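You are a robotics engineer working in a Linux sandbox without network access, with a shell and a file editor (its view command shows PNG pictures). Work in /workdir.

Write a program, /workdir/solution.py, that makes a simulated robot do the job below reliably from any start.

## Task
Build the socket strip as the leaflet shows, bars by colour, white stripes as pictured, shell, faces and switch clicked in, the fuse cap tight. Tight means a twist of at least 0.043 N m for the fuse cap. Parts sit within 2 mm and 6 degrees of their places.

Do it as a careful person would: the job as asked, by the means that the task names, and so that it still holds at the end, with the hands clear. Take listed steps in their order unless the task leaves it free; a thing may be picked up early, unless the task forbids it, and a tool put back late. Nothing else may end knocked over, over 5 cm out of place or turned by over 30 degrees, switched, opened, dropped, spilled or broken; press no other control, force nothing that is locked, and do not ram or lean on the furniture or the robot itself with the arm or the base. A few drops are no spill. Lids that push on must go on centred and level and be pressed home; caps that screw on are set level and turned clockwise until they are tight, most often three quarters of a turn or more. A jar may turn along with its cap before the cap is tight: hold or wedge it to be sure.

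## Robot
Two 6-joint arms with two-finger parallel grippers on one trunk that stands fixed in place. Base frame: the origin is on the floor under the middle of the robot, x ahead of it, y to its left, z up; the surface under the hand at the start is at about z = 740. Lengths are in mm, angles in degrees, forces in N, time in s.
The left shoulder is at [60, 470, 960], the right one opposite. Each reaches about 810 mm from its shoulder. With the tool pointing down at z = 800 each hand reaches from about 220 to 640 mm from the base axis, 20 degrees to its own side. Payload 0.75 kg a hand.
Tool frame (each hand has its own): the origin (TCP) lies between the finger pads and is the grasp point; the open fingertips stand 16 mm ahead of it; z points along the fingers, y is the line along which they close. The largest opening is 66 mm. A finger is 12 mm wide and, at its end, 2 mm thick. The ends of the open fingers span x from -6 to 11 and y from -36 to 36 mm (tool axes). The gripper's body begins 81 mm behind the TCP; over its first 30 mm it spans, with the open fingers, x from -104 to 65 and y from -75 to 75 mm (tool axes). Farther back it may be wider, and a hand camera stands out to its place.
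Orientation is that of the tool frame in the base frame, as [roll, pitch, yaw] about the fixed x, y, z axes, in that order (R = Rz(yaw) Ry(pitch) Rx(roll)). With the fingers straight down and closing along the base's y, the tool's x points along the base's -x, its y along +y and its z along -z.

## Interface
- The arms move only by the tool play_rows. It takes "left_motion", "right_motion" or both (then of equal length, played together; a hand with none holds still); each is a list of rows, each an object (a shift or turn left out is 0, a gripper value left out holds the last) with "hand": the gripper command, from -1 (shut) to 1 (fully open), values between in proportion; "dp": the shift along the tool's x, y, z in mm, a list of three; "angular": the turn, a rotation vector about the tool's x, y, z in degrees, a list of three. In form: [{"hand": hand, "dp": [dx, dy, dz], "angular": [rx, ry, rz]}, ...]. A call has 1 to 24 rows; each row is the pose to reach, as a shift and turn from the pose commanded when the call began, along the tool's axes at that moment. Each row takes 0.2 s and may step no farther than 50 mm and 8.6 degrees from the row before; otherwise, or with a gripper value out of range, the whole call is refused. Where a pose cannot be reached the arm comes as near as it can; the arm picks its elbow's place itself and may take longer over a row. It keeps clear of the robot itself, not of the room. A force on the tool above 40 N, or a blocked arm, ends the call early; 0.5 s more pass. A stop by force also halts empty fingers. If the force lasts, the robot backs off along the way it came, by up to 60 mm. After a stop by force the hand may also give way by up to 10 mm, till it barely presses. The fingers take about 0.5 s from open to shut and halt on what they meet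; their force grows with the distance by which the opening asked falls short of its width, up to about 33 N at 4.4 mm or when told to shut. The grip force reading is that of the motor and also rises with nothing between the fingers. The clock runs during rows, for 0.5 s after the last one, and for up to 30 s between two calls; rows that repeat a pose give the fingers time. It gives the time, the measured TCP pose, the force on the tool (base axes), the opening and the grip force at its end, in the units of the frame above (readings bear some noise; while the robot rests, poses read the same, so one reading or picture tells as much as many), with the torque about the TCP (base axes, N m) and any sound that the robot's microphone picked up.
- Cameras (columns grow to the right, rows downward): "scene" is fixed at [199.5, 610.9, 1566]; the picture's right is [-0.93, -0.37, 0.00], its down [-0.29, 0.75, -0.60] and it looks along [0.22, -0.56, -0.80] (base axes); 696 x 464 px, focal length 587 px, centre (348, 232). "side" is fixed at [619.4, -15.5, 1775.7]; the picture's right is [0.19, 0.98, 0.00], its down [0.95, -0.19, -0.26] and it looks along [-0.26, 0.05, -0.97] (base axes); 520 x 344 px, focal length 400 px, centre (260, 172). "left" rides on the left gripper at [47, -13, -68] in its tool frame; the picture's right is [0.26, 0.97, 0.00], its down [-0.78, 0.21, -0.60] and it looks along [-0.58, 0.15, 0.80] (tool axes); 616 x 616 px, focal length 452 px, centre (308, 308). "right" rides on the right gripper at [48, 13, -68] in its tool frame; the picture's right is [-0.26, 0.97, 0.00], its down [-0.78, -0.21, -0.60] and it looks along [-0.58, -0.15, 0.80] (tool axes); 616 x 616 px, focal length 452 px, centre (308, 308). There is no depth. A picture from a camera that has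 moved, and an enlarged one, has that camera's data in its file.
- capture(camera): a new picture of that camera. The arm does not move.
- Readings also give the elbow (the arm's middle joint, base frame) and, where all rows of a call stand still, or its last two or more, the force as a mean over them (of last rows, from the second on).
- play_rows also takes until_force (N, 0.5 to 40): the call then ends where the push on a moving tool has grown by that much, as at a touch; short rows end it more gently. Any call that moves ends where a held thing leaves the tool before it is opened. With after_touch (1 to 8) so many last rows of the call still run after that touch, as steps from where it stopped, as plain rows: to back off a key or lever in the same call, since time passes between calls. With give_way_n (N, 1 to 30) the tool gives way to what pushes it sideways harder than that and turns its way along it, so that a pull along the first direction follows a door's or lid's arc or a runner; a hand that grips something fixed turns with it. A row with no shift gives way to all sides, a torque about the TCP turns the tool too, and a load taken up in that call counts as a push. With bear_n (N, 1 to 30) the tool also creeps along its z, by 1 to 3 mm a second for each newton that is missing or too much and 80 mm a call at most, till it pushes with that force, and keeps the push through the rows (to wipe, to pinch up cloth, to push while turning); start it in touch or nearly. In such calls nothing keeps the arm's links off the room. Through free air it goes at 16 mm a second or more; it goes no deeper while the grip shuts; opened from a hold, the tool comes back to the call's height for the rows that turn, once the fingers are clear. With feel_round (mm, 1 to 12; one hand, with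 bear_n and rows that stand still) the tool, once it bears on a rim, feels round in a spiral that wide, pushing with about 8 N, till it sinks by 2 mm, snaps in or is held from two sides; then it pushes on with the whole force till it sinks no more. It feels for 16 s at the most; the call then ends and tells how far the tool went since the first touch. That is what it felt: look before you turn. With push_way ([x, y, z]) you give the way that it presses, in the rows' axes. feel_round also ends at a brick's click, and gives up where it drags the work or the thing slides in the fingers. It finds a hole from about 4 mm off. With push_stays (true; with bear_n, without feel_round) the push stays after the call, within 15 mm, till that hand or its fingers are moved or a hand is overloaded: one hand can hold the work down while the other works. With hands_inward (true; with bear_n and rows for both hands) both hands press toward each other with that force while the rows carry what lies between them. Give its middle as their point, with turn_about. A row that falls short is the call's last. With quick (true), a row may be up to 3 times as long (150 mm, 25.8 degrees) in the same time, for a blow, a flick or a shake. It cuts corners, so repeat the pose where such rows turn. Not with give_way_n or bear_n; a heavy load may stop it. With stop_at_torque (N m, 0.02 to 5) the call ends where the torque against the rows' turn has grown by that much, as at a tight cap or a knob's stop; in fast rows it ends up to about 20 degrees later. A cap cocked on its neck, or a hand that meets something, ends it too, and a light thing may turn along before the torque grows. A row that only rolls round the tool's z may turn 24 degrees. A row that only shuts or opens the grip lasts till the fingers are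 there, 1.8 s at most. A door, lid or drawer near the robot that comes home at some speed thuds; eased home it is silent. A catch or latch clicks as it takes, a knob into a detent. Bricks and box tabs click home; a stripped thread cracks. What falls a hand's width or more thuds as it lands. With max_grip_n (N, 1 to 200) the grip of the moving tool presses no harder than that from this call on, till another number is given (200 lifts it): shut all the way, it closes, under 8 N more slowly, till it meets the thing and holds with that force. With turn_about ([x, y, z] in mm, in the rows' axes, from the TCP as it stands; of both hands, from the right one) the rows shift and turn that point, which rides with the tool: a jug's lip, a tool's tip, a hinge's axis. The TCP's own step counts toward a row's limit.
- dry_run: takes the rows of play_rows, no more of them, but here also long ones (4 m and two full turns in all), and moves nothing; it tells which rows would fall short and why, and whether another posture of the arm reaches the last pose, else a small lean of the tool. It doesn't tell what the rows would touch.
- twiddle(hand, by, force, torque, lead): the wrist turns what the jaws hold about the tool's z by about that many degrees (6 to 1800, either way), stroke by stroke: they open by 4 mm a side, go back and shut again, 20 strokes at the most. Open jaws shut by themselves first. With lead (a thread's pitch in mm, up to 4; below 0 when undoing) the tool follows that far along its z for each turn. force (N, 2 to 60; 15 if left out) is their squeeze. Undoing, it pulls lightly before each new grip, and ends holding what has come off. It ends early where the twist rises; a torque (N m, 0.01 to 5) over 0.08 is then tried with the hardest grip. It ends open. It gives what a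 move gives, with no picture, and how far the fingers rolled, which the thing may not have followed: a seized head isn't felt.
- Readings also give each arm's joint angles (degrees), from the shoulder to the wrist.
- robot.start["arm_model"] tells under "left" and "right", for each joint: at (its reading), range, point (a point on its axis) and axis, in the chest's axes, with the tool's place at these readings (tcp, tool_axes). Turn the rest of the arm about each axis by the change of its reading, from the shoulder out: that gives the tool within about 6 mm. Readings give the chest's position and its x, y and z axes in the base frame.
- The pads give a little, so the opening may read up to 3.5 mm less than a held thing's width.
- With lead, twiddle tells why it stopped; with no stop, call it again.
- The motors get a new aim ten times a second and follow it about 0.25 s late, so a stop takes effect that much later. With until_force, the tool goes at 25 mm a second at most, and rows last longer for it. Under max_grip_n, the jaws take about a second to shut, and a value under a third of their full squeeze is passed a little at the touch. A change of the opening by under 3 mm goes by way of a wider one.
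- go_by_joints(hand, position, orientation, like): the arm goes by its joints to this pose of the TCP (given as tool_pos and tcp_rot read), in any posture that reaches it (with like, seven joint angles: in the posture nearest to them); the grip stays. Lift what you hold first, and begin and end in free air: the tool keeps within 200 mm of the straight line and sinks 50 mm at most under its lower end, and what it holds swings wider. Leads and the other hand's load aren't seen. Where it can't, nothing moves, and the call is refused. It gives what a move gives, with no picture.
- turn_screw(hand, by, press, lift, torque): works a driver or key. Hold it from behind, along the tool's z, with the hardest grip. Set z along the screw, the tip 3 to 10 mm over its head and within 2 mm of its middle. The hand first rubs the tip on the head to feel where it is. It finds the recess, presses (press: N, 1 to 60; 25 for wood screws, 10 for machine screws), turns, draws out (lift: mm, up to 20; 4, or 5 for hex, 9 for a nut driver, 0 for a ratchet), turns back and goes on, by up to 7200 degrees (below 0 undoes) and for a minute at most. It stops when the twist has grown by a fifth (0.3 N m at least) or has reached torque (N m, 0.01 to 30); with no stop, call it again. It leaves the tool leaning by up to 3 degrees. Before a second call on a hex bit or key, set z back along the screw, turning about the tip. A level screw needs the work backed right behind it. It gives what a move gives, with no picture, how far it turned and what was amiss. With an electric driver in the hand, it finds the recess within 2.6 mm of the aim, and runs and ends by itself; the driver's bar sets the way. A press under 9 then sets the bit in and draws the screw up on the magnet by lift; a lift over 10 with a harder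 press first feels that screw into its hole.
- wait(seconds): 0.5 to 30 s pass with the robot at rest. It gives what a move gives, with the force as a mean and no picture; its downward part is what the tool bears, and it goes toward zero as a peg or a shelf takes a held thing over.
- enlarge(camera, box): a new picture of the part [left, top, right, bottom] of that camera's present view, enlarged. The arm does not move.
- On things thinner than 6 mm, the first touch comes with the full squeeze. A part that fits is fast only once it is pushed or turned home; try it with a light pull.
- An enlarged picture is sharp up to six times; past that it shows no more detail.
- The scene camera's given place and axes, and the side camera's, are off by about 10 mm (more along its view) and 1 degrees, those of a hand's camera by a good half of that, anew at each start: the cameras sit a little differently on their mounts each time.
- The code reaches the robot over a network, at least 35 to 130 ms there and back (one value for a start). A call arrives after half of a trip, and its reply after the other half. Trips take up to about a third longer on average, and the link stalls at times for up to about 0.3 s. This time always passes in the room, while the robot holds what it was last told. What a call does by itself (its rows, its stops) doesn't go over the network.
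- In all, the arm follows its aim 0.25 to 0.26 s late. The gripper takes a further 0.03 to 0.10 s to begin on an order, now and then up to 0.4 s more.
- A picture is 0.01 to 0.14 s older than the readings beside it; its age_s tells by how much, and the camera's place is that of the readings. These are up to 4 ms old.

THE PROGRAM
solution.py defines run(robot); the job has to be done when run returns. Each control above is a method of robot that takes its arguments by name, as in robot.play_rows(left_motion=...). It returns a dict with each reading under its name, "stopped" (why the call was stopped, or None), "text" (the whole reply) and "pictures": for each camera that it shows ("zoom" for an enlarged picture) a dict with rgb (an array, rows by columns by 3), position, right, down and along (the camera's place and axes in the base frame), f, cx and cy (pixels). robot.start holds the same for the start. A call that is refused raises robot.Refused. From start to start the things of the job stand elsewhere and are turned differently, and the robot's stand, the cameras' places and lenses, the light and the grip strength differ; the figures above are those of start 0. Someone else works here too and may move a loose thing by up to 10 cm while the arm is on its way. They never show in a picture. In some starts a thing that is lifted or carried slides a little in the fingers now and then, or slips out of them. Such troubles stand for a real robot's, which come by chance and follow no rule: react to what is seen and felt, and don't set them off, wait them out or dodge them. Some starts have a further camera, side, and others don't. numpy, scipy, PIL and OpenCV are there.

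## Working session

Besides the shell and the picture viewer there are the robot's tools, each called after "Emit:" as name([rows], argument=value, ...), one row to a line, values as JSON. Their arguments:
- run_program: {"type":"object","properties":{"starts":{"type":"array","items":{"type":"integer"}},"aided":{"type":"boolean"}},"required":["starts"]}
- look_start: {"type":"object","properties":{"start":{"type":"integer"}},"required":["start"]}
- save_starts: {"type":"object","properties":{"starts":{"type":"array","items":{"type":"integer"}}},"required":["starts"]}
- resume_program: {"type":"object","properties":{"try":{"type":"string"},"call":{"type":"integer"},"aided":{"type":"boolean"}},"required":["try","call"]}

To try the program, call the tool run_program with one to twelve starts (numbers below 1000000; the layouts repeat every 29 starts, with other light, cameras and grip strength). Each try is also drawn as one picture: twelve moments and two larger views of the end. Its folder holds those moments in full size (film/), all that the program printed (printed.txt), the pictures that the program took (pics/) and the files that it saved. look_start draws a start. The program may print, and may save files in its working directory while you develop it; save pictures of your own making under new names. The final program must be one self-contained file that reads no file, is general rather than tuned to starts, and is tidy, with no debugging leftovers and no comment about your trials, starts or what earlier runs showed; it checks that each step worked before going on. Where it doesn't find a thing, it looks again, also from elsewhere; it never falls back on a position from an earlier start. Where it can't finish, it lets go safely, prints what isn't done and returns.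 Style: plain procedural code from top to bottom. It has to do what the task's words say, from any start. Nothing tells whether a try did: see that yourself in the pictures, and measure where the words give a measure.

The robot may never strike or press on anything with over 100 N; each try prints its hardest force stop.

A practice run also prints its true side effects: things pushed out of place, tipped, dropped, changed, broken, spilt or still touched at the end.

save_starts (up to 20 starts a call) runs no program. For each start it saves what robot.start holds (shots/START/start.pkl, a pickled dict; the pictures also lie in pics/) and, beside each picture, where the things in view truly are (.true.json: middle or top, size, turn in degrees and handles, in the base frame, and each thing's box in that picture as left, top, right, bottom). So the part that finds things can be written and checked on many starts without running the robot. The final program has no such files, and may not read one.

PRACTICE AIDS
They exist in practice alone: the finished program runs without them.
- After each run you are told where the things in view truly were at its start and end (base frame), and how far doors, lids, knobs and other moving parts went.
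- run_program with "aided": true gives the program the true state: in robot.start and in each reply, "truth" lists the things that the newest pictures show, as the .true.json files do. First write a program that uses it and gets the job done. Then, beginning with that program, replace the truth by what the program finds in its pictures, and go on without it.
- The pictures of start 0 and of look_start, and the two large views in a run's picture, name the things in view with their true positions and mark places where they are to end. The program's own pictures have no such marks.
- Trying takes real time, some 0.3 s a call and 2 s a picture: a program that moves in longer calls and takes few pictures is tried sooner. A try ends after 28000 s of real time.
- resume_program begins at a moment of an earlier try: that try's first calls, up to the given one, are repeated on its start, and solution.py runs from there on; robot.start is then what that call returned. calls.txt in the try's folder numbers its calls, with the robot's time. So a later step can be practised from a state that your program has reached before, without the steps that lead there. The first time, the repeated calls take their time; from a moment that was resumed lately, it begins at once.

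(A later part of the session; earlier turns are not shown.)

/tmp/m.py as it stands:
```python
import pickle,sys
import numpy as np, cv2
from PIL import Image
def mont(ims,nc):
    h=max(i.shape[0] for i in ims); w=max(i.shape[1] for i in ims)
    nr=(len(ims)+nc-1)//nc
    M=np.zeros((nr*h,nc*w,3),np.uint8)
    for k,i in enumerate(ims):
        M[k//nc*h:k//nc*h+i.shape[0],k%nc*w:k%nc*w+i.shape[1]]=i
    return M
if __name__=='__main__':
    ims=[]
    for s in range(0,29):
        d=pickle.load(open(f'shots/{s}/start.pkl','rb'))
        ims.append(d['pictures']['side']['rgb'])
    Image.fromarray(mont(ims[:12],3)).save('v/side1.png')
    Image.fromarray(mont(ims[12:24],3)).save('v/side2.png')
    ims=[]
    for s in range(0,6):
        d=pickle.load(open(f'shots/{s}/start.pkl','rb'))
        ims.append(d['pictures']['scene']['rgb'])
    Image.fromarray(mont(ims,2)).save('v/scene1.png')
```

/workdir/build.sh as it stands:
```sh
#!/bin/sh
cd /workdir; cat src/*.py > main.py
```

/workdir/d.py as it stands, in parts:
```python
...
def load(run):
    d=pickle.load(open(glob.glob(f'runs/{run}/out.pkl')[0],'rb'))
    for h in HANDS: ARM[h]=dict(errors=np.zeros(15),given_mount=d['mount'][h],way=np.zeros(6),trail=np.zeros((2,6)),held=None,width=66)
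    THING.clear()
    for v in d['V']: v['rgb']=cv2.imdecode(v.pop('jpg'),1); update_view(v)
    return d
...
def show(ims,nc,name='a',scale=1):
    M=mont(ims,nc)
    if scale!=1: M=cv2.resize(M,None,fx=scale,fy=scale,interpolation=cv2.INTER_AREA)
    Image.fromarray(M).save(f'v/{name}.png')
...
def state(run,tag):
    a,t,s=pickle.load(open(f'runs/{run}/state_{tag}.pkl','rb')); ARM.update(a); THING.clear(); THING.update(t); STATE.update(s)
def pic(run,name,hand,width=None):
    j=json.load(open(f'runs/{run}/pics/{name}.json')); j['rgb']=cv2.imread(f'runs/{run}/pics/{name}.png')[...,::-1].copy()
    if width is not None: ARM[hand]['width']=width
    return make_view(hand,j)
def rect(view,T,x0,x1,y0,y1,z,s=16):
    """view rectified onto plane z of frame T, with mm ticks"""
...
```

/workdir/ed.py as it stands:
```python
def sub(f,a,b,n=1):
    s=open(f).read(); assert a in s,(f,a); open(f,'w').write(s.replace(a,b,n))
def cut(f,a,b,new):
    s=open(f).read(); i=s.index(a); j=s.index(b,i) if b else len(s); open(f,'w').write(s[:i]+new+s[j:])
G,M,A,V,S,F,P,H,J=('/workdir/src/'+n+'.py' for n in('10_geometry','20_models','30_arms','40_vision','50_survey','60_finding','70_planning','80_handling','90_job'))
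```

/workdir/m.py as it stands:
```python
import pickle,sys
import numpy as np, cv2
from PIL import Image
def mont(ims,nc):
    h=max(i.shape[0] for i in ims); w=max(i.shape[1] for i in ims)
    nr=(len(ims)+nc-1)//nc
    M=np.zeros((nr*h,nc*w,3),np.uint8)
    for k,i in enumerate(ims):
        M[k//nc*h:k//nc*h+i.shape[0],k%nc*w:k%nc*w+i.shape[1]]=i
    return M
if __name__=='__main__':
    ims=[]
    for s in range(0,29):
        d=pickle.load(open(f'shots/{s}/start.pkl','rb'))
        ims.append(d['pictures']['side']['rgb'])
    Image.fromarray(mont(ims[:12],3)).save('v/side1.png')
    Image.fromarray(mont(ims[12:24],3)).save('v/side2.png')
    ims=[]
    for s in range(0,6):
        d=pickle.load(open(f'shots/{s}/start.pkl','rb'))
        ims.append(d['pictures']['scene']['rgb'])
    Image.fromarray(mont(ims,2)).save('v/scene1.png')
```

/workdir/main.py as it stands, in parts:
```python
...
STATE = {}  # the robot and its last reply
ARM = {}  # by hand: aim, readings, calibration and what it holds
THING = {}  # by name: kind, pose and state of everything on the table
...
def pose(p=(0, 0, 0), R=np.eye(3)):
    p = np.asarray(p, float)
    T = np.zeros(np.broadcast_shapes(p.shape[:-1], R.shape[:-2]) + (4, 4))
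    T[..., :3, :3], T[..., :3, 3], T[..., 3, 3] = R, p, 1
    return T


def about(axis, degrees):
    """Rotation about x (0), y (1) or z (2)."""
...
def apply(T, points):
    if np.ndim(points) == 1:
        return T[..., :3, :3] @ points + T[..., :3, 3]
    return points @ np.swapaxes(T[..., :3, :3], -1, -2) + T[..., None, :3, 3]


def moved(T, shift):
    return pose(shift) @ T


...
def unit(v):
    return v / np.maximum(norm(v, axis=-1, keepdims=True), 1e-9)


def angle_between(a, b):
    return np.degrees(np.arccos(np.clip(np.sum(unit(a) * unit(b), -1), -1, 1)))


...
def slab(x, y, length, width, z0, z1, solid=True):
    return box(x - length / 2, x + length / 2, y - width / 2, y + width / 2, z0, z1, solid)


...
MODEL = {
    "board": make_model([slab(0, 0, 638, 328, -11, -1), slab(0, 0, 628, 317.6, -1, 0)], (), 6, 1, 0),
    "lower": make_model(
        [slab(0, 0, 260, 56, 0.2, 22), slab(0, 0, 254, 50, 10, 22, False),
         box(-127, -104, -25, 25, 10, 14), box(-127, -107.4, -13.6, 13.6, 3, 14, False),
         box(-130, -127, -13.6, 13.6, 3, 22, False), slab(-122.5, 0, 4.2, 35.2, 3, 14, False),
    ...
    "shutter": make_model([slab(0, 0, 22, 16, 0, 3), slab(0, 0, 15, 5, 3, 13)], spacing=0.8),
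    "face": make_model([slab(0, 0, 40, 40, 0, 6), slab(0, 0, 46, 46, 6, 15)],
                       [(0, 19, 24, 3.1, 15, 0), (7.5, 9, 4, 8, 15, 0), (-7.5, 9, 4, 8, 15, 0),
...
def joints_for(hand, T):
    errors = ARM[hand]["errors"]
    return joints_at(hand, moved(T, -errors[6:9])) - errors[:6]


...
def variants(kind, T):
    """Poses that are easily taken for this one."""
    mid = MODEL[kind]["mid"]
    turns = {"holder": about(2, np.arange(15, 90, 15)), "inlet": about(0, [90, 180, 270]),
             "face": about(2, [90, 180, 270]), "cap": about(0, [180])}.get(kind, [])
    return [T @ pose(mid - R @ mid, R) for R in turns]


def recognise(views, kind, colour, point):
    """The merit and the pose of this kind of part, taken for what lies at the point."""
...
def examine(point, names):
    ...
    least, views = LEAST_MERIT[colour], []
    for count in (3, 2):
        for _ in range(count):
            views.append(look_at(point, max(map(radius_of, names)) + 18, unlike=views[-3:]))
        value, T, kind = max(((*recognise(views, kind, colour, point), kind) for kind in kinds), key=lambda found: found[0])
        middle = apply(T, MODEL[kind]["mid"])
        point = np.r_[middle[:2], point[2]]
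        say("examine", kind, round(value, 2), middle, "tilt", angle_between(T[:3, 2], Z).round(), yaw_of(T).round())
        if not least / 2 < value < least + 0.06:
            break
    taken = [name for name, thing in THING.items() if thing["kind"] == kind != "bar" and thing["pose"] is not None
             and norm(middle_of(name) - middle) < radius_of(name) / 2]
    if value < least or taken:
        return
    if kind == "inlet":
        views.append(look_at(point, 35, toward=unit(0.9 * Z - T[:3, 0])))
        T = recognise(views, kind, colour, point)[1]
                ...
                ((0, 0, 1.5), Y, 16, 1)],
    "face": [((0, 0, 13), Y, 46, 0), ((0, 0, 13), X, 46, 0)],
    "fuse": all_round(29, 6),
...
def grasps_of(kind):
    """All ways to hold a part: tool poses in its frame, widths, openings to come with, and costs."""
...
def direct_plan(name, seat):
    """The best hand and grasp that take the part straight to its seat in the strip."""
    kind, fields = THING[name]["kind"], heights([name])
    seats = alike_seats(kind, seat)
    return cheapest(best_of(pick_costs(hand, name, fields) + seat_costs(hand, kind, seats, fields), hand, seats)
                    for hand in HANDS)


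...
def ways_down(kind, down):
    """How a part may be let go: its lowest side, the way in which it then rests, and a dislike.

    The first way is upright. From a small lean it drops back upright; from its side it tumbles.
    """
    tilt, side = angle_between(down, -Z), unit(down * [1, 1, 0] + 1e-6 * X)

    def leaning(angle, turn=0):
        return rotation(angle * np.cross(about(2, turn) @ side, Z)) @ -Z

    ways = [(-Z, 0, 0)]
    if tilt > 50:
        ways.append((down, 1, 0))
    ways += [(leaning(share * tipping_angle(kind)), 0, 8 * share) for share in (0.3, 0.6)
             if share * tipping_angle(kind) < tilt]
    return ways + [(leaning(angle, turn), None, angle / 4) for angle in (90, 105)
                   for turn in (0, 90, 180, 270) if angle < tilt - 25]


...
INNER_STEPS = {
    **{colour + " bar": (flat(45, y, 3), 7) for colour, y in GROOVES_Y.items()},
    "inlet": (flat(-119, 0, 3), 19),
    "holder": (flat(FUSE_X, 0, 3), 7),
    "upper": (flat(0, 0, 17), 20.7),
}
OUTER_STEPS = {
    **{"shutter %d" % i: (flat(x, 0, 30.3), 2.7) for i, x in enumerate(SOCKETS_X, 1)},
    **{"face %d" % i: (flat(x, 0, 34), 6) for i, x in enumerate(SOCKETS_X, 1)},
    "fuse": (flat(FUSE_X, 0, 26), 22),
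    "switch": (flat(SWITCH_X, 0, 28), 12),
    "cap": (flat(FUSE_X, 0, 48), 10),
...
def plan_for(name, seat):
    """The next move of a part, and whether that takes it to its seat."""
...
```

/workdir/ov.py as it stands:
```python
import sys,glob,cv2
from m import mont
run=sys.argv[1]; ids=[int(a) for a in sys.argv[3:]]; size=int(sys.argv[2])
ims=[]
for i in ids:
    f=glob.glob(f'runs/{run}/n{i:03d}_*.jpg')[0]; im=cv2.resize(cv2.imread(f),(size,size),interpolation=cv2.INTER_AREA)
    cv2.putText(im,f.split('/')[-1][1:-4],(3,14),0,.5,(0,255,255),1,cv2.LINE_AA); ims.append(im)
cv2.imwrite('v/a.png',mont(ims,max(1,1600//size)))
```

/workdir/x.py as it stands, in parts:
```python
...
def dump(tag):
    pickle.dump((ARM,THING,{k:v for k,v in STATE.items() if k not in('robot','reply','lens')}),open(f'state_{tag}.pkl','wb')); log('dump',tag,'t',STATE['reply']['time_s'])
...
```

```bash
cd /workdir; export OPENBLAS_NUM_THREADS=1; grep -n "enlarge" runs/039_start59/calls.txt | tail -60 | cut -c1-110 | head -40; ls runs/039_start59/pics | wc -l
```

```text
618:618 1122.5 s enlarge
625:625 1131.3 s enlarge
632:632 1140.4 s enlarge
639:639 1149.1 s enlarge
653:653 1170.2 s enlarge
655:655 1172.7 s enlarge
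657:657 1176.9 s enlarge
659:659 1180.6 s enlarge
661:661 1184.4 s enlarge
663:663 1187.5 s enlarge
666:666 1200.3 s enlarge
674:674 1212.2 s enlarge
679:679 1225.0 s enlarge
689:689 1243.9 s enlarge
695:695 1252.2 s enlarge
698:698 1258.7 s enlarge
717:717 1289.3 s enlarge
731:731 1311.0 s enlarge
745:745 1332.8 s enlarge
760:760 1356.3 s enlarge
776:776 1383.5 s enlarge
788:788 1399.6 s enlarge
790:790 1402.4 s enlarge
793:793 1408.0 s enlarge
795:795 1410.7 s enlarge
797:797 1413.9 s enlarge
799:799 1417.0 s enlarge
801:801 1424.5 s enlarge
808:808 1433.4 s enlarge
818:818 1447.3 s enlarge
828:828 1461.0 s enlarge
836:836 1471.3 s enlarge
850:850 1492.3 s enlarge
852:852 1495.4 s enlarge
855:855 1501.0 s enlarge
857:857 1503.6 s enlarge
859:859 1506.2 s enlarge
861:861 1509.2 s enlarge
864:864 1520.8 s enlarge
866:866 1523.1 s enlarge
428
```

```bash
cd /workdir; export OPENBLAS_NUM_THREADS=1; cat > t1.py <<'E'
from d import *
R='039_start59'; state(R,'face 2')
import re
calls=[l.split() for l in open(f'runs/{R}/calls.txt')]
def V(n,hand='right'): return pic(R,f'{n}_zoom',hand,66)
vs=[V(n) for n in (795,797,799)]
val,T=recognise(vs,'face','blue',np.array([450,-70,756.])); print(val,apply(T,MODEL['face']['mid']),T[2,2])
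U=T@pose(R=about(0,180))
show([rect(v,U,-26,26,-26,26,0,10) for v in vs]+[rect(v,U,-26,26,-26,26,-12,10) for v in vs],3)
pickle.dump(T,open('/tmp/T.pkl','wb'))
E
python t1.py
```

```text
Traceback (most recent call last):
  File "/workdir/t1.py", line 6, in <module>
    vs=[V(n) for n in (795,797,799)]
        ~^^^
  File "/workdir/t1.py", line 5, in V
    def V(n,hand='right'): return pic(R,f'{n}_zoom',hand,66)
                                  ~~~^^^^^^^^^^^^^^^^^^^^^^^
  File "/workdir/d.py", line 38, in pic
    j=json.load(open(f'runs/{run}/pics/{name}.json')); j['rgb']=cv2.imread(f'runs/{run}/pics/{name}.png')[...,::-1].copy()
                ~~~~^^^^^^^^^^^^^^^^^^^^^^^^^^^^^^^^
FileNotFoundError: [Errno 2] No such file or directory: 'runs/039_start59/pics/795_zoom.json'
```

View /workdir/v/a.png

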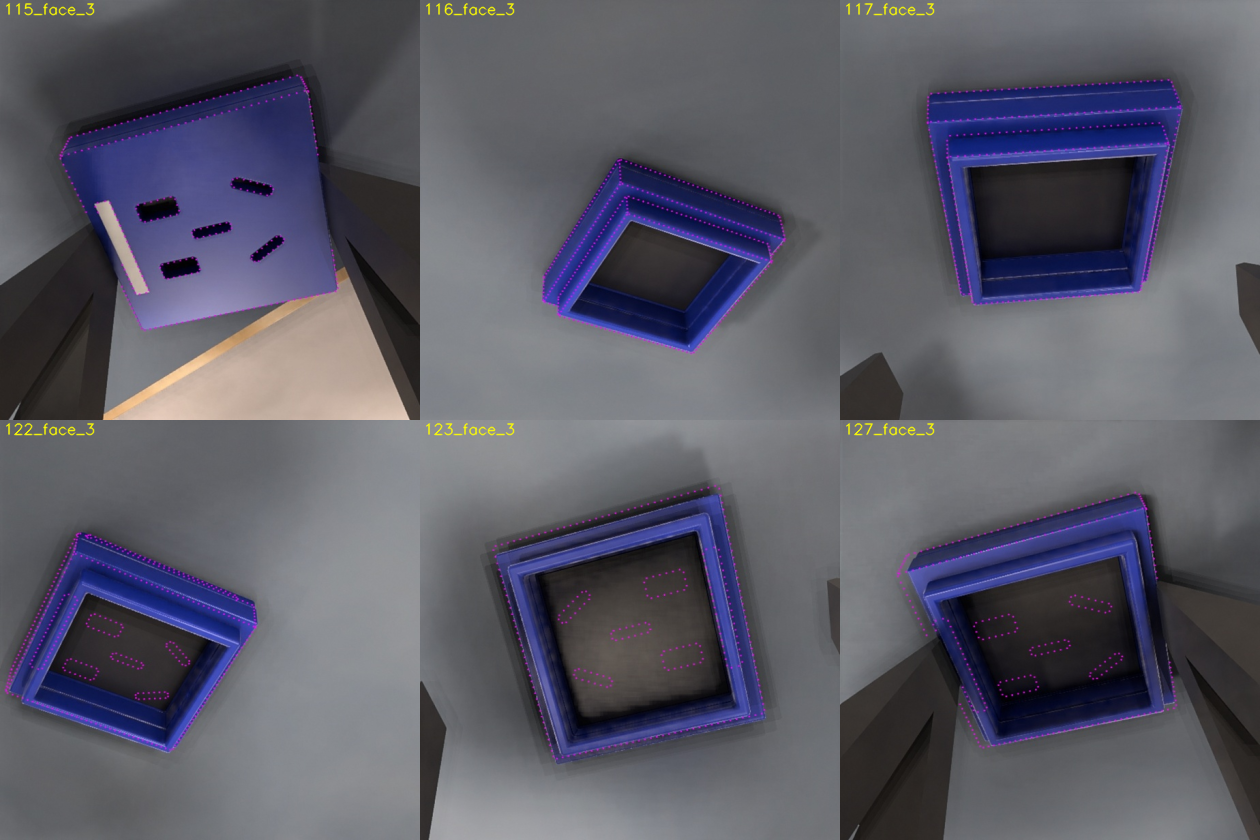

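```bash
cd /workdir; export OPENBLAS_NUM_THREADS=1; ls -tr runs/039_start59/pics | grep png | tail -32 | tr '\n' ' '; python - <<'E'
import json,glob
for f in sorted(glob.glob('runs/039_start59/pics/*.json'),key=lambda f:int(f.split('/')[-1].split('_')[0]))[-75:]:
    j=json.load(open(f)); print(f.split('/')[-1][:-5],j.get('time_s'),[round(x) for x in j['position']],end=' | ')
E
```

```text
086_zoom.png 084_zoom.png 082_zoom.png 079_zoom.png 077_zoom.png 075_zoom.png 072_zoom.png 068_zoom.png 066_zoom.png 062_zoom.png 058_zoom.png 054_zoom.png 048_zoom.png 044_zoom.png 042_zoom.png 039_zoom.png 034_right.png 031_right.png 029_right.png 026_right.png 024_right.png 021_right.png 016_left.png 013_left.png 011_left.png 008_left.png 006_left.png 003_left.png 000_side.png 000_scene.png 000_right.png 000_left.png 622_left None [364, 99, 931] | 638_zoom None [576, -172, 878] | 645_zoom None [574, -173, 837] | 650_zoom None [520, -127, 1074] | 652_zoom None [347, 14, 1007] | 654_zoom None [319, -215, 1008] | 656_zoom None [490, -93, 933] | 658_zoom None [554, -220, 908] | 660_zoom None [372, -51, 906] | 662_zoom None [488, -138, 848] | 670_zoom None [490, -136, 846] | 678_zoom None [489, -136, 846] | 685_zoom None [490, -136, 845] | 692_zoom None [490, -136, 848] | 706_zoom None [501, -111, 1071] | 708_zoom None [595, -287, 984] | 710_zoom None [318, -30, 980] | 712_zoom None [532, -72, 922] | 714_zoom None [418, -72, 917] | 717_zoom None [480, -188, 911] | 720_zoom None [540, -73, 877] | 728_zoom None [542, -70, 841] | 733_zoom None [454, -91, 899] | 743_zoom None [424, -40, 871] | 750_zoom None [420, -40, 836] | 753_zoom None [335, -72, 928] | 754_right None [335, -72, 928] | 772_zoom None [332, -71, 929] | 773_right None [332, -71, 929] | 786_zoom None [332, -73, 928] | 787_right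 None [332, -73, 928] | 801_zoom None [332, -73, 928] | 802_right None [332, -73, 928] | 816_zoom None [331, -72, 928] | 817_right None [331, -72, 928] | 832_zoom None [499, -85, 881] | 845_zoom None [444, -122, 1065] | 847_zoom None [566, -260, 981] | 850_zoom None [289, 16, 1005] | 852_zoom None [457, -77, 923] | 854_zoom None [349, -109, 919] | 856_zoom None [438, -205, 914] | 858_zoom None [438, -145, 847] | 865_zoom None [439, -144, 845] | 875_zoom None [442, -143, 846] | 886_zoom None [440, -143, 847] | 894_zoom None [444, -143, 850] | 908_zoom None [444, -120, 1067] | 910_zoom None [567, -258, 982] | 913_zoom None [289, 16, 1003] | 915_zoom None [455, -77, 924] | 917_zoom None [325, -61, 912] | 919_zoom None [381, -190, 914] | 922_zoom None [412, -100, 1069] | 924_zoom None [569, -261, 984] | 926_zoom None [349, -270, 981] | 928_zoom None [438, -101, 931] | 930_zoom None [543, -173, 911] | 932_zoom None [392, -221, 906] | 935_zoom None [384, -49, 844] | 943_zoom None [386, -48, 846] | 950_zoom None [388, -47, 846] | 957_zoom None [387, -46, 846] | 964_zoom None [386, -46, 847] | 977_zoom None [489, -92, 1056] | 979_zoom None [322, 8, 1025] | 981_zoom None [319, -210, 1008] | 983_zoom None [410, -94, 932] | 985_zoom None [517, -171, 910] | 987_zoom None [368, -219, 906] | 990_zoom None [378, -69, 843] | 999_zoom None [380, -67, 847] | 1006_zoom None [380, -66, 847] | 1013_zoom None [380, -65, 847] | 1021_zoom None [380, -66, 847] | 
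```

```bash
cd /workdir; export OPENBLAS_NUM_THREADS=1; sed -i 's/(795,797,799)/(852,854,856)/' t1.py; python t1.py
```

```text
0.5948039294269365 [449.8  -69.96 758.25] -0.9999999991834737
```

View /workdir/v/a.png

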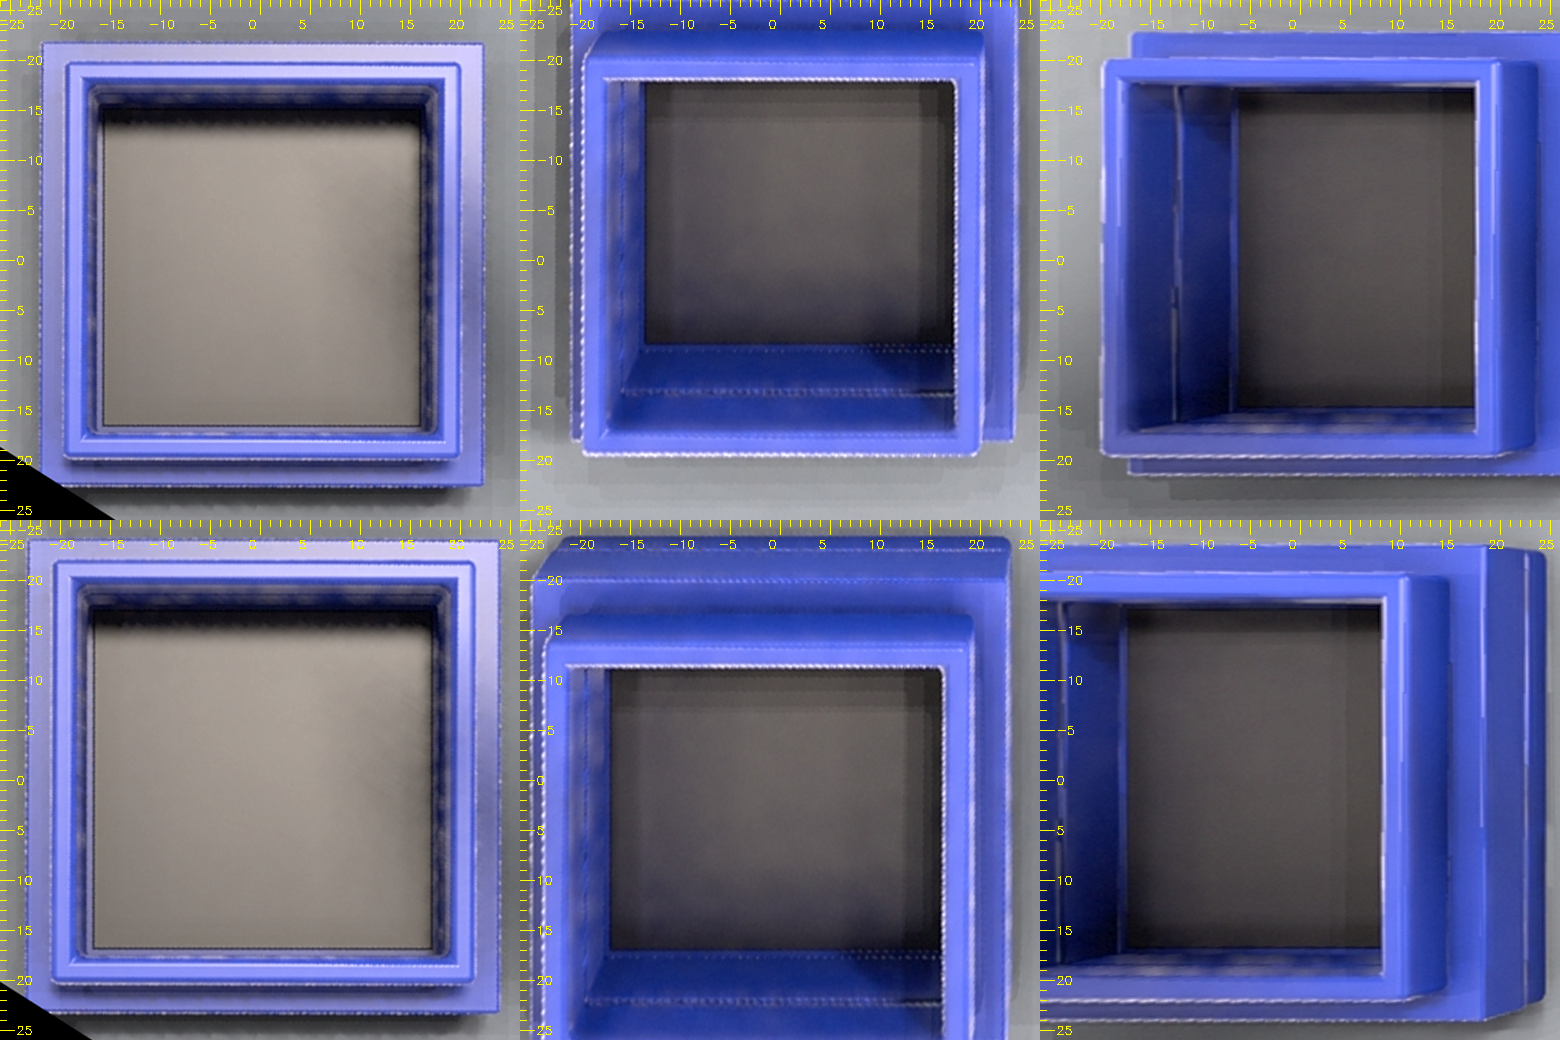

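```bash
cd /workdir; export OPENBLAS_NUM_THREADS=1; python - <<'E'
from ed import *
sub(M,'slab(0, 0, 46, 46, 6, 15)],','slab(0, 0, 46, 46, 6, 15), slab(0, 0, 35, 35, 0, 12, False)],')
sub(P,'''    "face": [((0, 0, 13), Y, 46, 0), ((0, 0, 13), X, 46, 0)],''','''    "face": [((0, 0, z), axis, 46, cost) for z, cost in ((13, 0), (9, 0.5), (7, 1)) for axis in (X, Y)],''')
sub(F,'''             "face": about(2, [90, 180, 270]), "cap"''','''             "face": [*about(2, [90, 180, 270]), about(0, 180)], "cap"''')
sub(F,'if not least / 2 < value < least + 0.06:','if not least / 2 < value < max(least + 0.06, 1.5 * least):')
E
./build.sh; cat > t1.py <<'E'
from d import *
main.say=print
R='039_start59'; state(R,'face 2'); STATE['reply']={'time_s':0}
def V(n,hand='right'): return pic(R,f'{n}_zoom',hand,66)
for ns,p in (((712,714,717),(529,-71)),((852,854,856),(450,-70))):
    vs=[V(n) for n in ns]
    val,T=recognise(vs,'face','blue',np.array([*p,756.])); print(val,apply(T,MODEL['face']['mid']),T[2,2])
    THING['face 3']['pose']=T
    for k in range(4):
        t=time.time(); plan,final=plan_for('face 3',OUTER_STEPS['face 3'][0]); g=grasps_of('face')['pose'][plan['grasp']]; T=THING['face 3']['pose']
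        print(' ',final,plan['cost'],plan['hand'],'place',plan['place'][:3,3],'tilt',angle_between(plan['place'][:3,2],Z),'tool tilts',angle_between((T@g)[:3,2],-Z),angle_between((plan['place']@g)[:3,2],-Z),'tip',apply(g,16*Z),round(time.time()-t,1))
        if final or np.isinf(plan['cost']): break
        THING['face 3']['pose']=plan['place']
E
python t1.py
```

```text
0.6201978277733746 [528.43 -70.47 759.55] -0.9999999835174176
face 3 direct left inf t 0
  False 45.362335 right place [442.76 -69.7  785.2 ] tilt 105.00000000000001 tool tilts 22.496848767843964 53.70890804376438 tip [-3.41  0.91 13.16] 5.8
face 3 direct left inf t 0
  False 14.7224865 right place [445.84 -72.18 767.93] tilt 38.74632137901866 tool tilts 43.86555288892694 44.568157483057185 tip [-5.66  0.   14.8 ] 3.5
face 3 direct right 8.3 t 0
  False 3.624484 right place [450. -70. 751.] tilt 0.0 tool tilts 19.859713783286963 37.5 tip [-0.51  0.    7.09] 2.9
face 3 direct right 0.2 t 0
  True 0.18170399963855743 right place [95.  0. 34.] tilt 0.0 tool tilts 0.0 0.0 tip [-3.2  0.   8. ] 0.1
0.6413282860508966 [449.79 -69.94 758.19] -0.9999999803247306
face 3 direct left inf t 0
  False 31.892525 right place [ 442.81 -122.14  779.62] tilt 90.00000000000001 tool tilts 37.496767937275074 54.312990898525555 tip [ 0.   -4.37  7.43] 5.5
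face 3 direct left inf t 0
  False 9.445894 right place [450.13 -74.69 766.19] tilt 38.74632137901868 tool tilts 18.181903374812208 45.859169426997624 tip [ 0.   -4.54  9.17] 4.5
face 3 direct left 5.7 t 0
  False 2.0952995 right place [450. -70. 751.] tilt 0.0 tool tilts 12.757880052722214 29.999999999999993 tip [0.   0.27 7.07] 3.2
face 3 direct right 0.2 t 0
  True 0.18170399963855743 right place [95.  0. 34.] tilt 0.0 tool tilts 0.0 0.0 tip [-3.2  0.   8. ] 0.1
```

```bash
cd /workdir; export OPENBLAS_NUM_THREADS=1; python - <<'E'
from ed import *
sub(P,'''    tilt, side = angle_between(down, -Z), unit(down * [1, 1, 0] + 1e-6 * X)
''','''    tilt = angle_between(down, -Z)
    side = unit(down * [1, 1, 0]) if 5 < tilt < 175 else X
''')
E
./build.sh; python t1.py | grep -v direct; g(){ grep -B$3 -A$4 "$2" runs/$1/log.txt | grep -v "sees_strip\|looks_seated" | cut -c1-130; echo ------; }; g 039_start70 "shutter 3 is not home" 26 14; g 039_start67 "shutter 1 is not home" 26 14
```

```text
0.6201978277733746 [528.43 -70.47 759.55] -0.9999999835174176
  False 31.413818 left place [443.5  -66.25 774.  ] tilt 89.99999999999999 tool tilts 44.991240828175606 45.00000000000001 tip [ 0.   -5.8   8.27] 5.8
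  False 7.1507344 right place [449.36 -72.4  757.63] tilt 19.37316068950933 tool tilts 22.499999999999986 48.12683931049066 tip [ 0.   -3.39  8.13] 3.3
  False 0.82397026 right place [450. -70. 751.] tilt 0.0 tool tilts 4.373160689509349 14.999999999999996 tip [0.   1.8  7.34] 1.4
  True 0.18170399963855743 right place [95.  0. 34.] tilt 0.0 tool tilts 0.0 0.0 tip [-3.2  0.   8. ] 0.1
0.6413282860508966 [449.79 -69.94 758.19] -0.9999999803247306
  False 31.010246 right place [ 442.76 -118.06  774.  ] tilt 89.99999999999999 tool tilts 37.496767937275074 52.5 tip [ 0.   -4.37  7.43] 5.5
  False 6.651226 right place [449.36 -72.4  757.63] tilt 19.37316068950933 tool tilts 22.499999999999986 48.12683931049066 tip [ 0.   -3.39  8.13] 4.0
  False 0.82397026 right place [450. -70. 751.] tilt 0.0 tool tilts 4.373160689509349 14.999999999999996 tip [0.   1.8  7.34] 1.3
  True 0.18170399963855743 right place [95.  0. 34.] tilt 0.0 tool tilts 0.0 0.0 tip [-3.2  0.   8. ] 0.1
   gap [81. 69. 63. 41. 71. 69. 64. 70.] 0.3
dump shutter 2 t 974.4
shutter 3 direct right 0.0 t 974.4
  [99] sight_part shutter 3 0.49 [0.4 0.2 0.1] [ 0.2  0.4 -0.3] sd [0.2 0.1 0.5]
   at grasp [ 0.2  0.3 -0. ] 31
   closed 3.9 5.0 [-0.2 -0.2 -0.2]
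  [100] pick shutter 3 0.35 [ 0.3 -0.3 -0.1] [-0.   0.1  0.1] sd [1. 1. 1.]
   in hand 0.35 0.46 change 0.2 [-0.   0.  -0.1] [-0.1 -0.3  0.1]
  [101] insert shutter 3 0.46 [-0.6 -0.3 -0.1] [ 0.3  0.3 -0.1] sd [1. 1. 1.]
   peck [0. 0. 0.] [-0.1 -0.2 -0.6] [0.3 0.7 0.8]
   gap [79. 74. 61. 42. 73. 69. 79. 70.] 2.5
   gap [77. 73. 63. 57. 78. 59. 65. 64.] 3.8
   gap [77. 68. 62. 56. 74. 62. 66. 67.] -0.6
Trying again: the shutter 3 is not home
  [117] recover shutter 3 0.79 [-0.3 -0.3 -0.6] [ 0.2 -1.2 -0.2] sd [1. 1. 1.]
  [118] recover shutter 3 0.79 [-0.3 -0.3 -0.6] [ 0.2 -1.2 -0.2] sd [1. 1. 1.]
   gap [79. 71. 61. 55. 74. 59. 68. 67.] -0.4
dump shutter 3 t 1034.5
   gap [79. 68. 59. 53. 66. 67. 66. 79.] 0.1
face 1 direct right 5.5 t 1042.5
  [123] sight_part face 1 0.50 [ 0.3 -0.2  0.2] [0.3 0.1 0.2] sd [0.1 0.  0.2]
   at grasp [1.  0.3 1.9] 20
------
  [86] set_down lower 0.60 [ 0.1 -0.  -0.4] [-0.   0.1 -0.1] sd [1. 1. 1.]
shutter 1 direct right 0.0 t 736.7
  [88] sight_part shutter 1 0.44 [-0.3 -0.2  0. ] [ 0.1  0.5 -0.1] sd [0.2 0.1 0.7]
   at grasp [ 0.9 -0.1  0.4] 31
   closed 4.1 5.0 [-0.8  0.9 -0.1]
  [89] pick shutter 1 0.50 [0.5 0.6 0.3] [ 0.1  0.6 -0. ] sd [1. 1. 1.]
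   in hand 0.5 0.4 change 0.4 [-0.   0.1 -0.2] [-0.1 -0.8  0.2]
  [90] insert shutter 1 0.40 [0.  0.2 0.5] [ 0.9  0.2 -0.2] sd [1. 1. 1.]
   peck [0. 0. 0.] [ 0.9  0.5 -1.3] [0.6 0.  3.1]
   gap [84. 85. 67. 64. 86. 82. 78. 75.] 2.5
   gap [84. 80. 65. 59. 84. 81. 67. 76.] 2.6
   gap [83. 77. 67. 62. 82. 80. 68. 73.] 1.1
Trying again: the shutter 1 is not home
  [106] recover shutter 1 0.84 [0.8 0.5 1.7] [0.7 5.3 0.2] sd [1. 1. 1.]
  [107] recover shutter 1 0.84 [0.8 0.5 1.7] [0.7 5.3 0.2] sd [1. 1. 1.]
   gap [83. 80. 65. 59. 84. 81. 81. 74.] 2.6
shutter 1 direct right 0.7 t 800.9
  [108] sight_part shutter 1 0.42 [-0.8 -1.   0.2] [-0.1 -1.  -0.5] sd [0.1 0.2 0.7]
   at grasp [ 0.7 -1.   0.7] 19
   closed 4.1 5.0 [-0.8  1.   0.8]
  [109] pick shutter 1 0.38 [-1.   1.   0.2] [ 0.8 -0.1 -0.3] sd [1. 1. 1.]
   in hand 0.38 0.38 change 0.6 [-0.1  0.1 -0.5] [ 0.2 -0.2 -0.1]
  [110] insert shutter 1 0.38 [-0.2  0.1  0.9] [-0.3  0.2  0.1] sd [1. 1. 1.]
   peck [0. 0. 0.] [0.1 0.3 0.4] [-1.  -0.8  3.8]
------
```

```bash
cd /workdir; g(){ grep -B$3 -A$4 "$2" runs/$1/log.txt | grep -v "sees_strip\|looks_seated" | cut -c1-130; echo ------; }; g 039_start56 "brown bar is not home" 26 18; g 039_start56 "round the inlet" 12 10; g 039_start67 "inlet is not where" 4 6; g 039_start70 "no grip takes" 4 6
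```

```text
brown bar direct left 1.3 t 301.1
  [18] sight_part brown bar 0.46 [ 0.5 -0.5  0.1] [-0.  -0.5  0. ] sd [0.1 0.1 0.4]
   at grasp [-1.4 -1.5 -0.8] 20
   closed 4.0 4.8 [0.4 0.6 0.1]
  [19] pick brown bar 0.45 [ 0.4 -0.4 -0.1] [ 0.6  0.1 -0.1] sd [1. 1. 1.]
   in hand 0.45 0.45 change 5.7 [-0.7  0.1  4.8] [-0.4  0.7 -0.2]
  [20] insert brown bar 0.45 [ 0.5 -0.2 -4.7] [-0.8  0.1  0.1] sd [1. 1. 1.]
   peck [0. 0. 0.] [-3.1 -2.1  2.5] [ 6.  -4.1 -0.8]
   peck [0. 0. 0.] [-2.5 -1.2  2.3] [ 4.8 -4.9  0.5]
   peck [0. 0. 0.] [-1.5  0.6  1.9] [ 4.6 -4.9 -0.6]
   gap [54. 66. 66. 40. 49. 26. 66. 54.] 6.8
   gap [51. 66. 65. 42. 40. 30. 55. 52.] 6.8
   gap [52. 66. 66. 42. 40. 22. 55. 51.] 6.7
Trying again: the brown bar is not home
  [36] recover brown bar 0.67 [ 0.4 -1.   3.5] [-2.5 -0.3  0.2] sd [1. 1. 1.]
  [37] recover brown bar 0.67 [ 0.4 -1.   3.5] [-2.5 -0.3  0.2] sd [1. 1. 1.]
   gap [53. 67. 67. 42. 41. 26. 58. 53.] 6.8
brown bar direct left 2.6 t 373.0
  [38] sight_part brown bar 0.43 [0.2 0.1 0.1] [0.  0.1 0.1] sd [0.2 0.9 1.5]
   at grasp [-0.3  0.4  1.3] 20
   closed 4.2 4.8 [-0.9  0.  -1.6]
  [39] pick brown bar 0.41 [-1.3 -0.1 -0.2] [ 0.2 -0.1  0.1] sd [1. 1. 1.]
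   in hand 0.41 0.49 change 0.3 [-0.   0.1  0.1] [ 0.2 -0.1 -0.2]
  [40] insert brown bar 0.49 [-0.2  0.5 -0.3] [0.2 0.1 0.2] sd [1. 1. 1.]
   peck [0. 0. 0.] [-5.6 -1.1  6.7] [ 4.6 -3.9  2.2]
   peck [0. 0. 0.] [-3.4 -1.4  6.9] [ 5.1 -5.2  2. ]
   peck [0. 0. 0.] [-0.9  0.6 -0.4] [ 5.4 -5.4 -0.1]
------
dump blue bar t 533.1
inlet direct left 1.4 t 533.1
  [62] sight_part inlet 0.35 [-0.9  0.3 -0.1] [0.7 0.1 0. ] sd [0.1 0.1 0.4]
   at grasp [-0.1 -0.9  7.1] 20
  [63] sight_part inlet 0.36 [ 0.1  0.2 -0.1] [ 0.3  0.  -0.1] sd [0.1 0.1 0.5]
   at grasp [ -0.    3.2 -11. ] 20
  [64] sight_part inlet 0.33 [-0.1 -0.  -0.1] [0. 0. 0.] sd [0.1 0.1 0.5]
   at grasp [ 0.2  2.7 -7.6] 20
  [65] sight_part inlet 0.36 [ 0.3  0.3 -0. ] [-0.1 -0.1 -0.1] sd [0.1 0.2 0.3]
   at grasp [-0.7  3.1 -5.5] 20
  [66] sight_part inlet 0.38 [ 0.   0.1 -0.1] [-0.2 -0.  -0. ] sd [0.1 0.1 0.3]
   at grasp [ 1.1  2.8 -4.4] 20
Trying again: the fingers do not get round the inlet
examine inlet 0.31 [577.5 174.5 762. ] tilt 0.0 150.0
  [67] find_parts inlet 0.31 [0. 0. 0.] [0. 0. 0.] sd [1. 1. 1.]
inlet direct left 1.6 t 605.4
  [68] sight_part inlet 0.38 [-0.2 -0.4 -0. ] [0.4 0.5 0.6] sd [0.  0.1 0.4]
   at grasp [ 0.5  0.5 -1.1] 20
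   closed 20.8 22.0 [ 0.4 -0.6  2.3]
  [69] pick inlet 0.47 [ 1.  -0.4  0.2] [-0.1 -0.5 -0.2] sd [1. 1. 1.]
   in hand 0.47 0.56 change 0.5 [-0.   0.1  0.4] [ 0.1 -0.4 -0.1]
  [70] insert inlet 0.56 [ 0.4  0.5 -0.4] [0.2 0.1 0.1] sd [1. 1. 1.]
------
   gap [90. 88. 56. 48. 68. 64. 88. 88.] 0.3
dump blue bar t 418.5
inlet direct left 0.1 t 418.5
  [38] sight_part inlet 0.01 [-0.6 -0.4  0. ] [ 0.  -0.   0.6] sd [0.9 0.8 2.4]
Trying again: the inlet is not where it was
examine inlet 0.31 [564.4 100.5 762. ] tilt 0.0 26.0
  [39] find_parts inlet 0.31 [0. 0. 0.] [0. 0. 0.] sd [1. 1. 1.]
inlet direct left 1.7 t 454.4
  [40] sight_part inlet 0.50 [-0.2 -0.1 -0.2] [ 0.3  0.6 -0.1] sd [0.1 0.  0.4]
   at grasp [ 1.1 -0.5  0. ] 20
   closed 21.0 22.0 [ 1.6 -1.   0.6]
------
  [70] set_down lower 0.62 [-0.1 -0.1 -0.1] [-0.2 -0.1  0. ] sd [1. 1. 1.]
shutter 1 direct left inf t 690.9
strip plan 1.715847793093417e-05
Trying again: no grip takes the shutter 1 to its seat
examine shutter 0.57 [ 459.9 -265.4  746.9] tilt 180.0 103.0
  [72] find_parts shutter 1 0.57 [0. 0. 0.] [-0. -0.  0.] sd [1. 1. 1.]
shutter 1 direct left inf t 724.3
strip plan 1.715847793093417e-05
Trying again: no grip takes the shutter 1 to its seat
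examine shutter 0.58 [ 460.1 -265.1  747.1] tilt 180.0 103.0
  [73] find_parts shutter 1 0.58 [0. 0. 0.] [-0. -0.  0.] sd [1. 1. 1.]
shutter 1 direct left inf t 753.3
carry shutter 1 right 31.9 [ 413.6 -200.9  763. ] -82.0 tilt 90.0
  [74] sight_part shutter 1 0.47 [-0.5  0.4  0.8] [ 0.5 -0.1  0.2] sd [0.1 0.5 0.3]
   at grasp [ 0.1 -1.1 -0.3] 16
------
```

```bash
cd /workdir; export OPENBLAS_NUM_THREADS=1; python ov.py 039_start56 400 62 63 64 66 68 69; awk '$2>533 && $2<575' runs/039_start56/calls.txt | cut -c1-160 | head -30; cat > t1.py <<'E'
from d import *
R='039_start56'; state(R,'blue bar')
p=direct_plan('inlet',INNER_STEPS['inlet'][0]); g=grasps_of('inlet'); G=THING['inlet']['pose']@g['pose'][p['grasp']]
print(p['cost'],p['hand'],G,g['width'][p['grasp']],joints_for('left',G),joints_for('left',moved(G,38*Z)),ARM['left']['errors'])
E
python t1.py
```

```text
264 533.1 s play_rows
265 533.2 s enlarge
266 538.7 s play_rows
267 539.0 s enlarge
268 541.1 s play_rows
269 542.5 s play_rows
270 543.8 s play_rows
271 545.0 s play_rows
272 547.5 s play_rows
273 547.6 s enlarge
274 549.7 s play_rows
275 551.0 s play_rows
276 552.9 s play_rows
277 553.0 s enlarge
278 555.2 s play_rows
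279 556.6 s play_rows
280 558.6 s play_rows
281 558.6 s enlarge
282 560.9 s play_rows
283 562.3 s play_rows
284 563.4 s play_rows
285 565.4 s play_rows
286 565.4 s enlarge
287 567.7 s play_rows
288 569.1 s play_rows
289 570.0 s play_rows
290 572.3 s play_rows
291 573.4 s wait
292 574.3 s play_rows
1.373442644948227 left [[  0.51   0.86  -0.   575.83]
 [  0.86  -0.51   0.   171.81]
 [  0.    -0.    -1.   782.  ]
 [  0.     0.     0.     1.  ]] 22.0 [ 29.19  67.55  29.4    2.77  83.48 -86.92] [ 29.19  65.61  26.     2.77  88.82 -86.92] [ 0.54  0.25 -0.13 -2.77 -0.54 -3.79 -3.43 -1.7   0.39 -2.1  -2.68  0.5   0.49  0.46  0.05]
```

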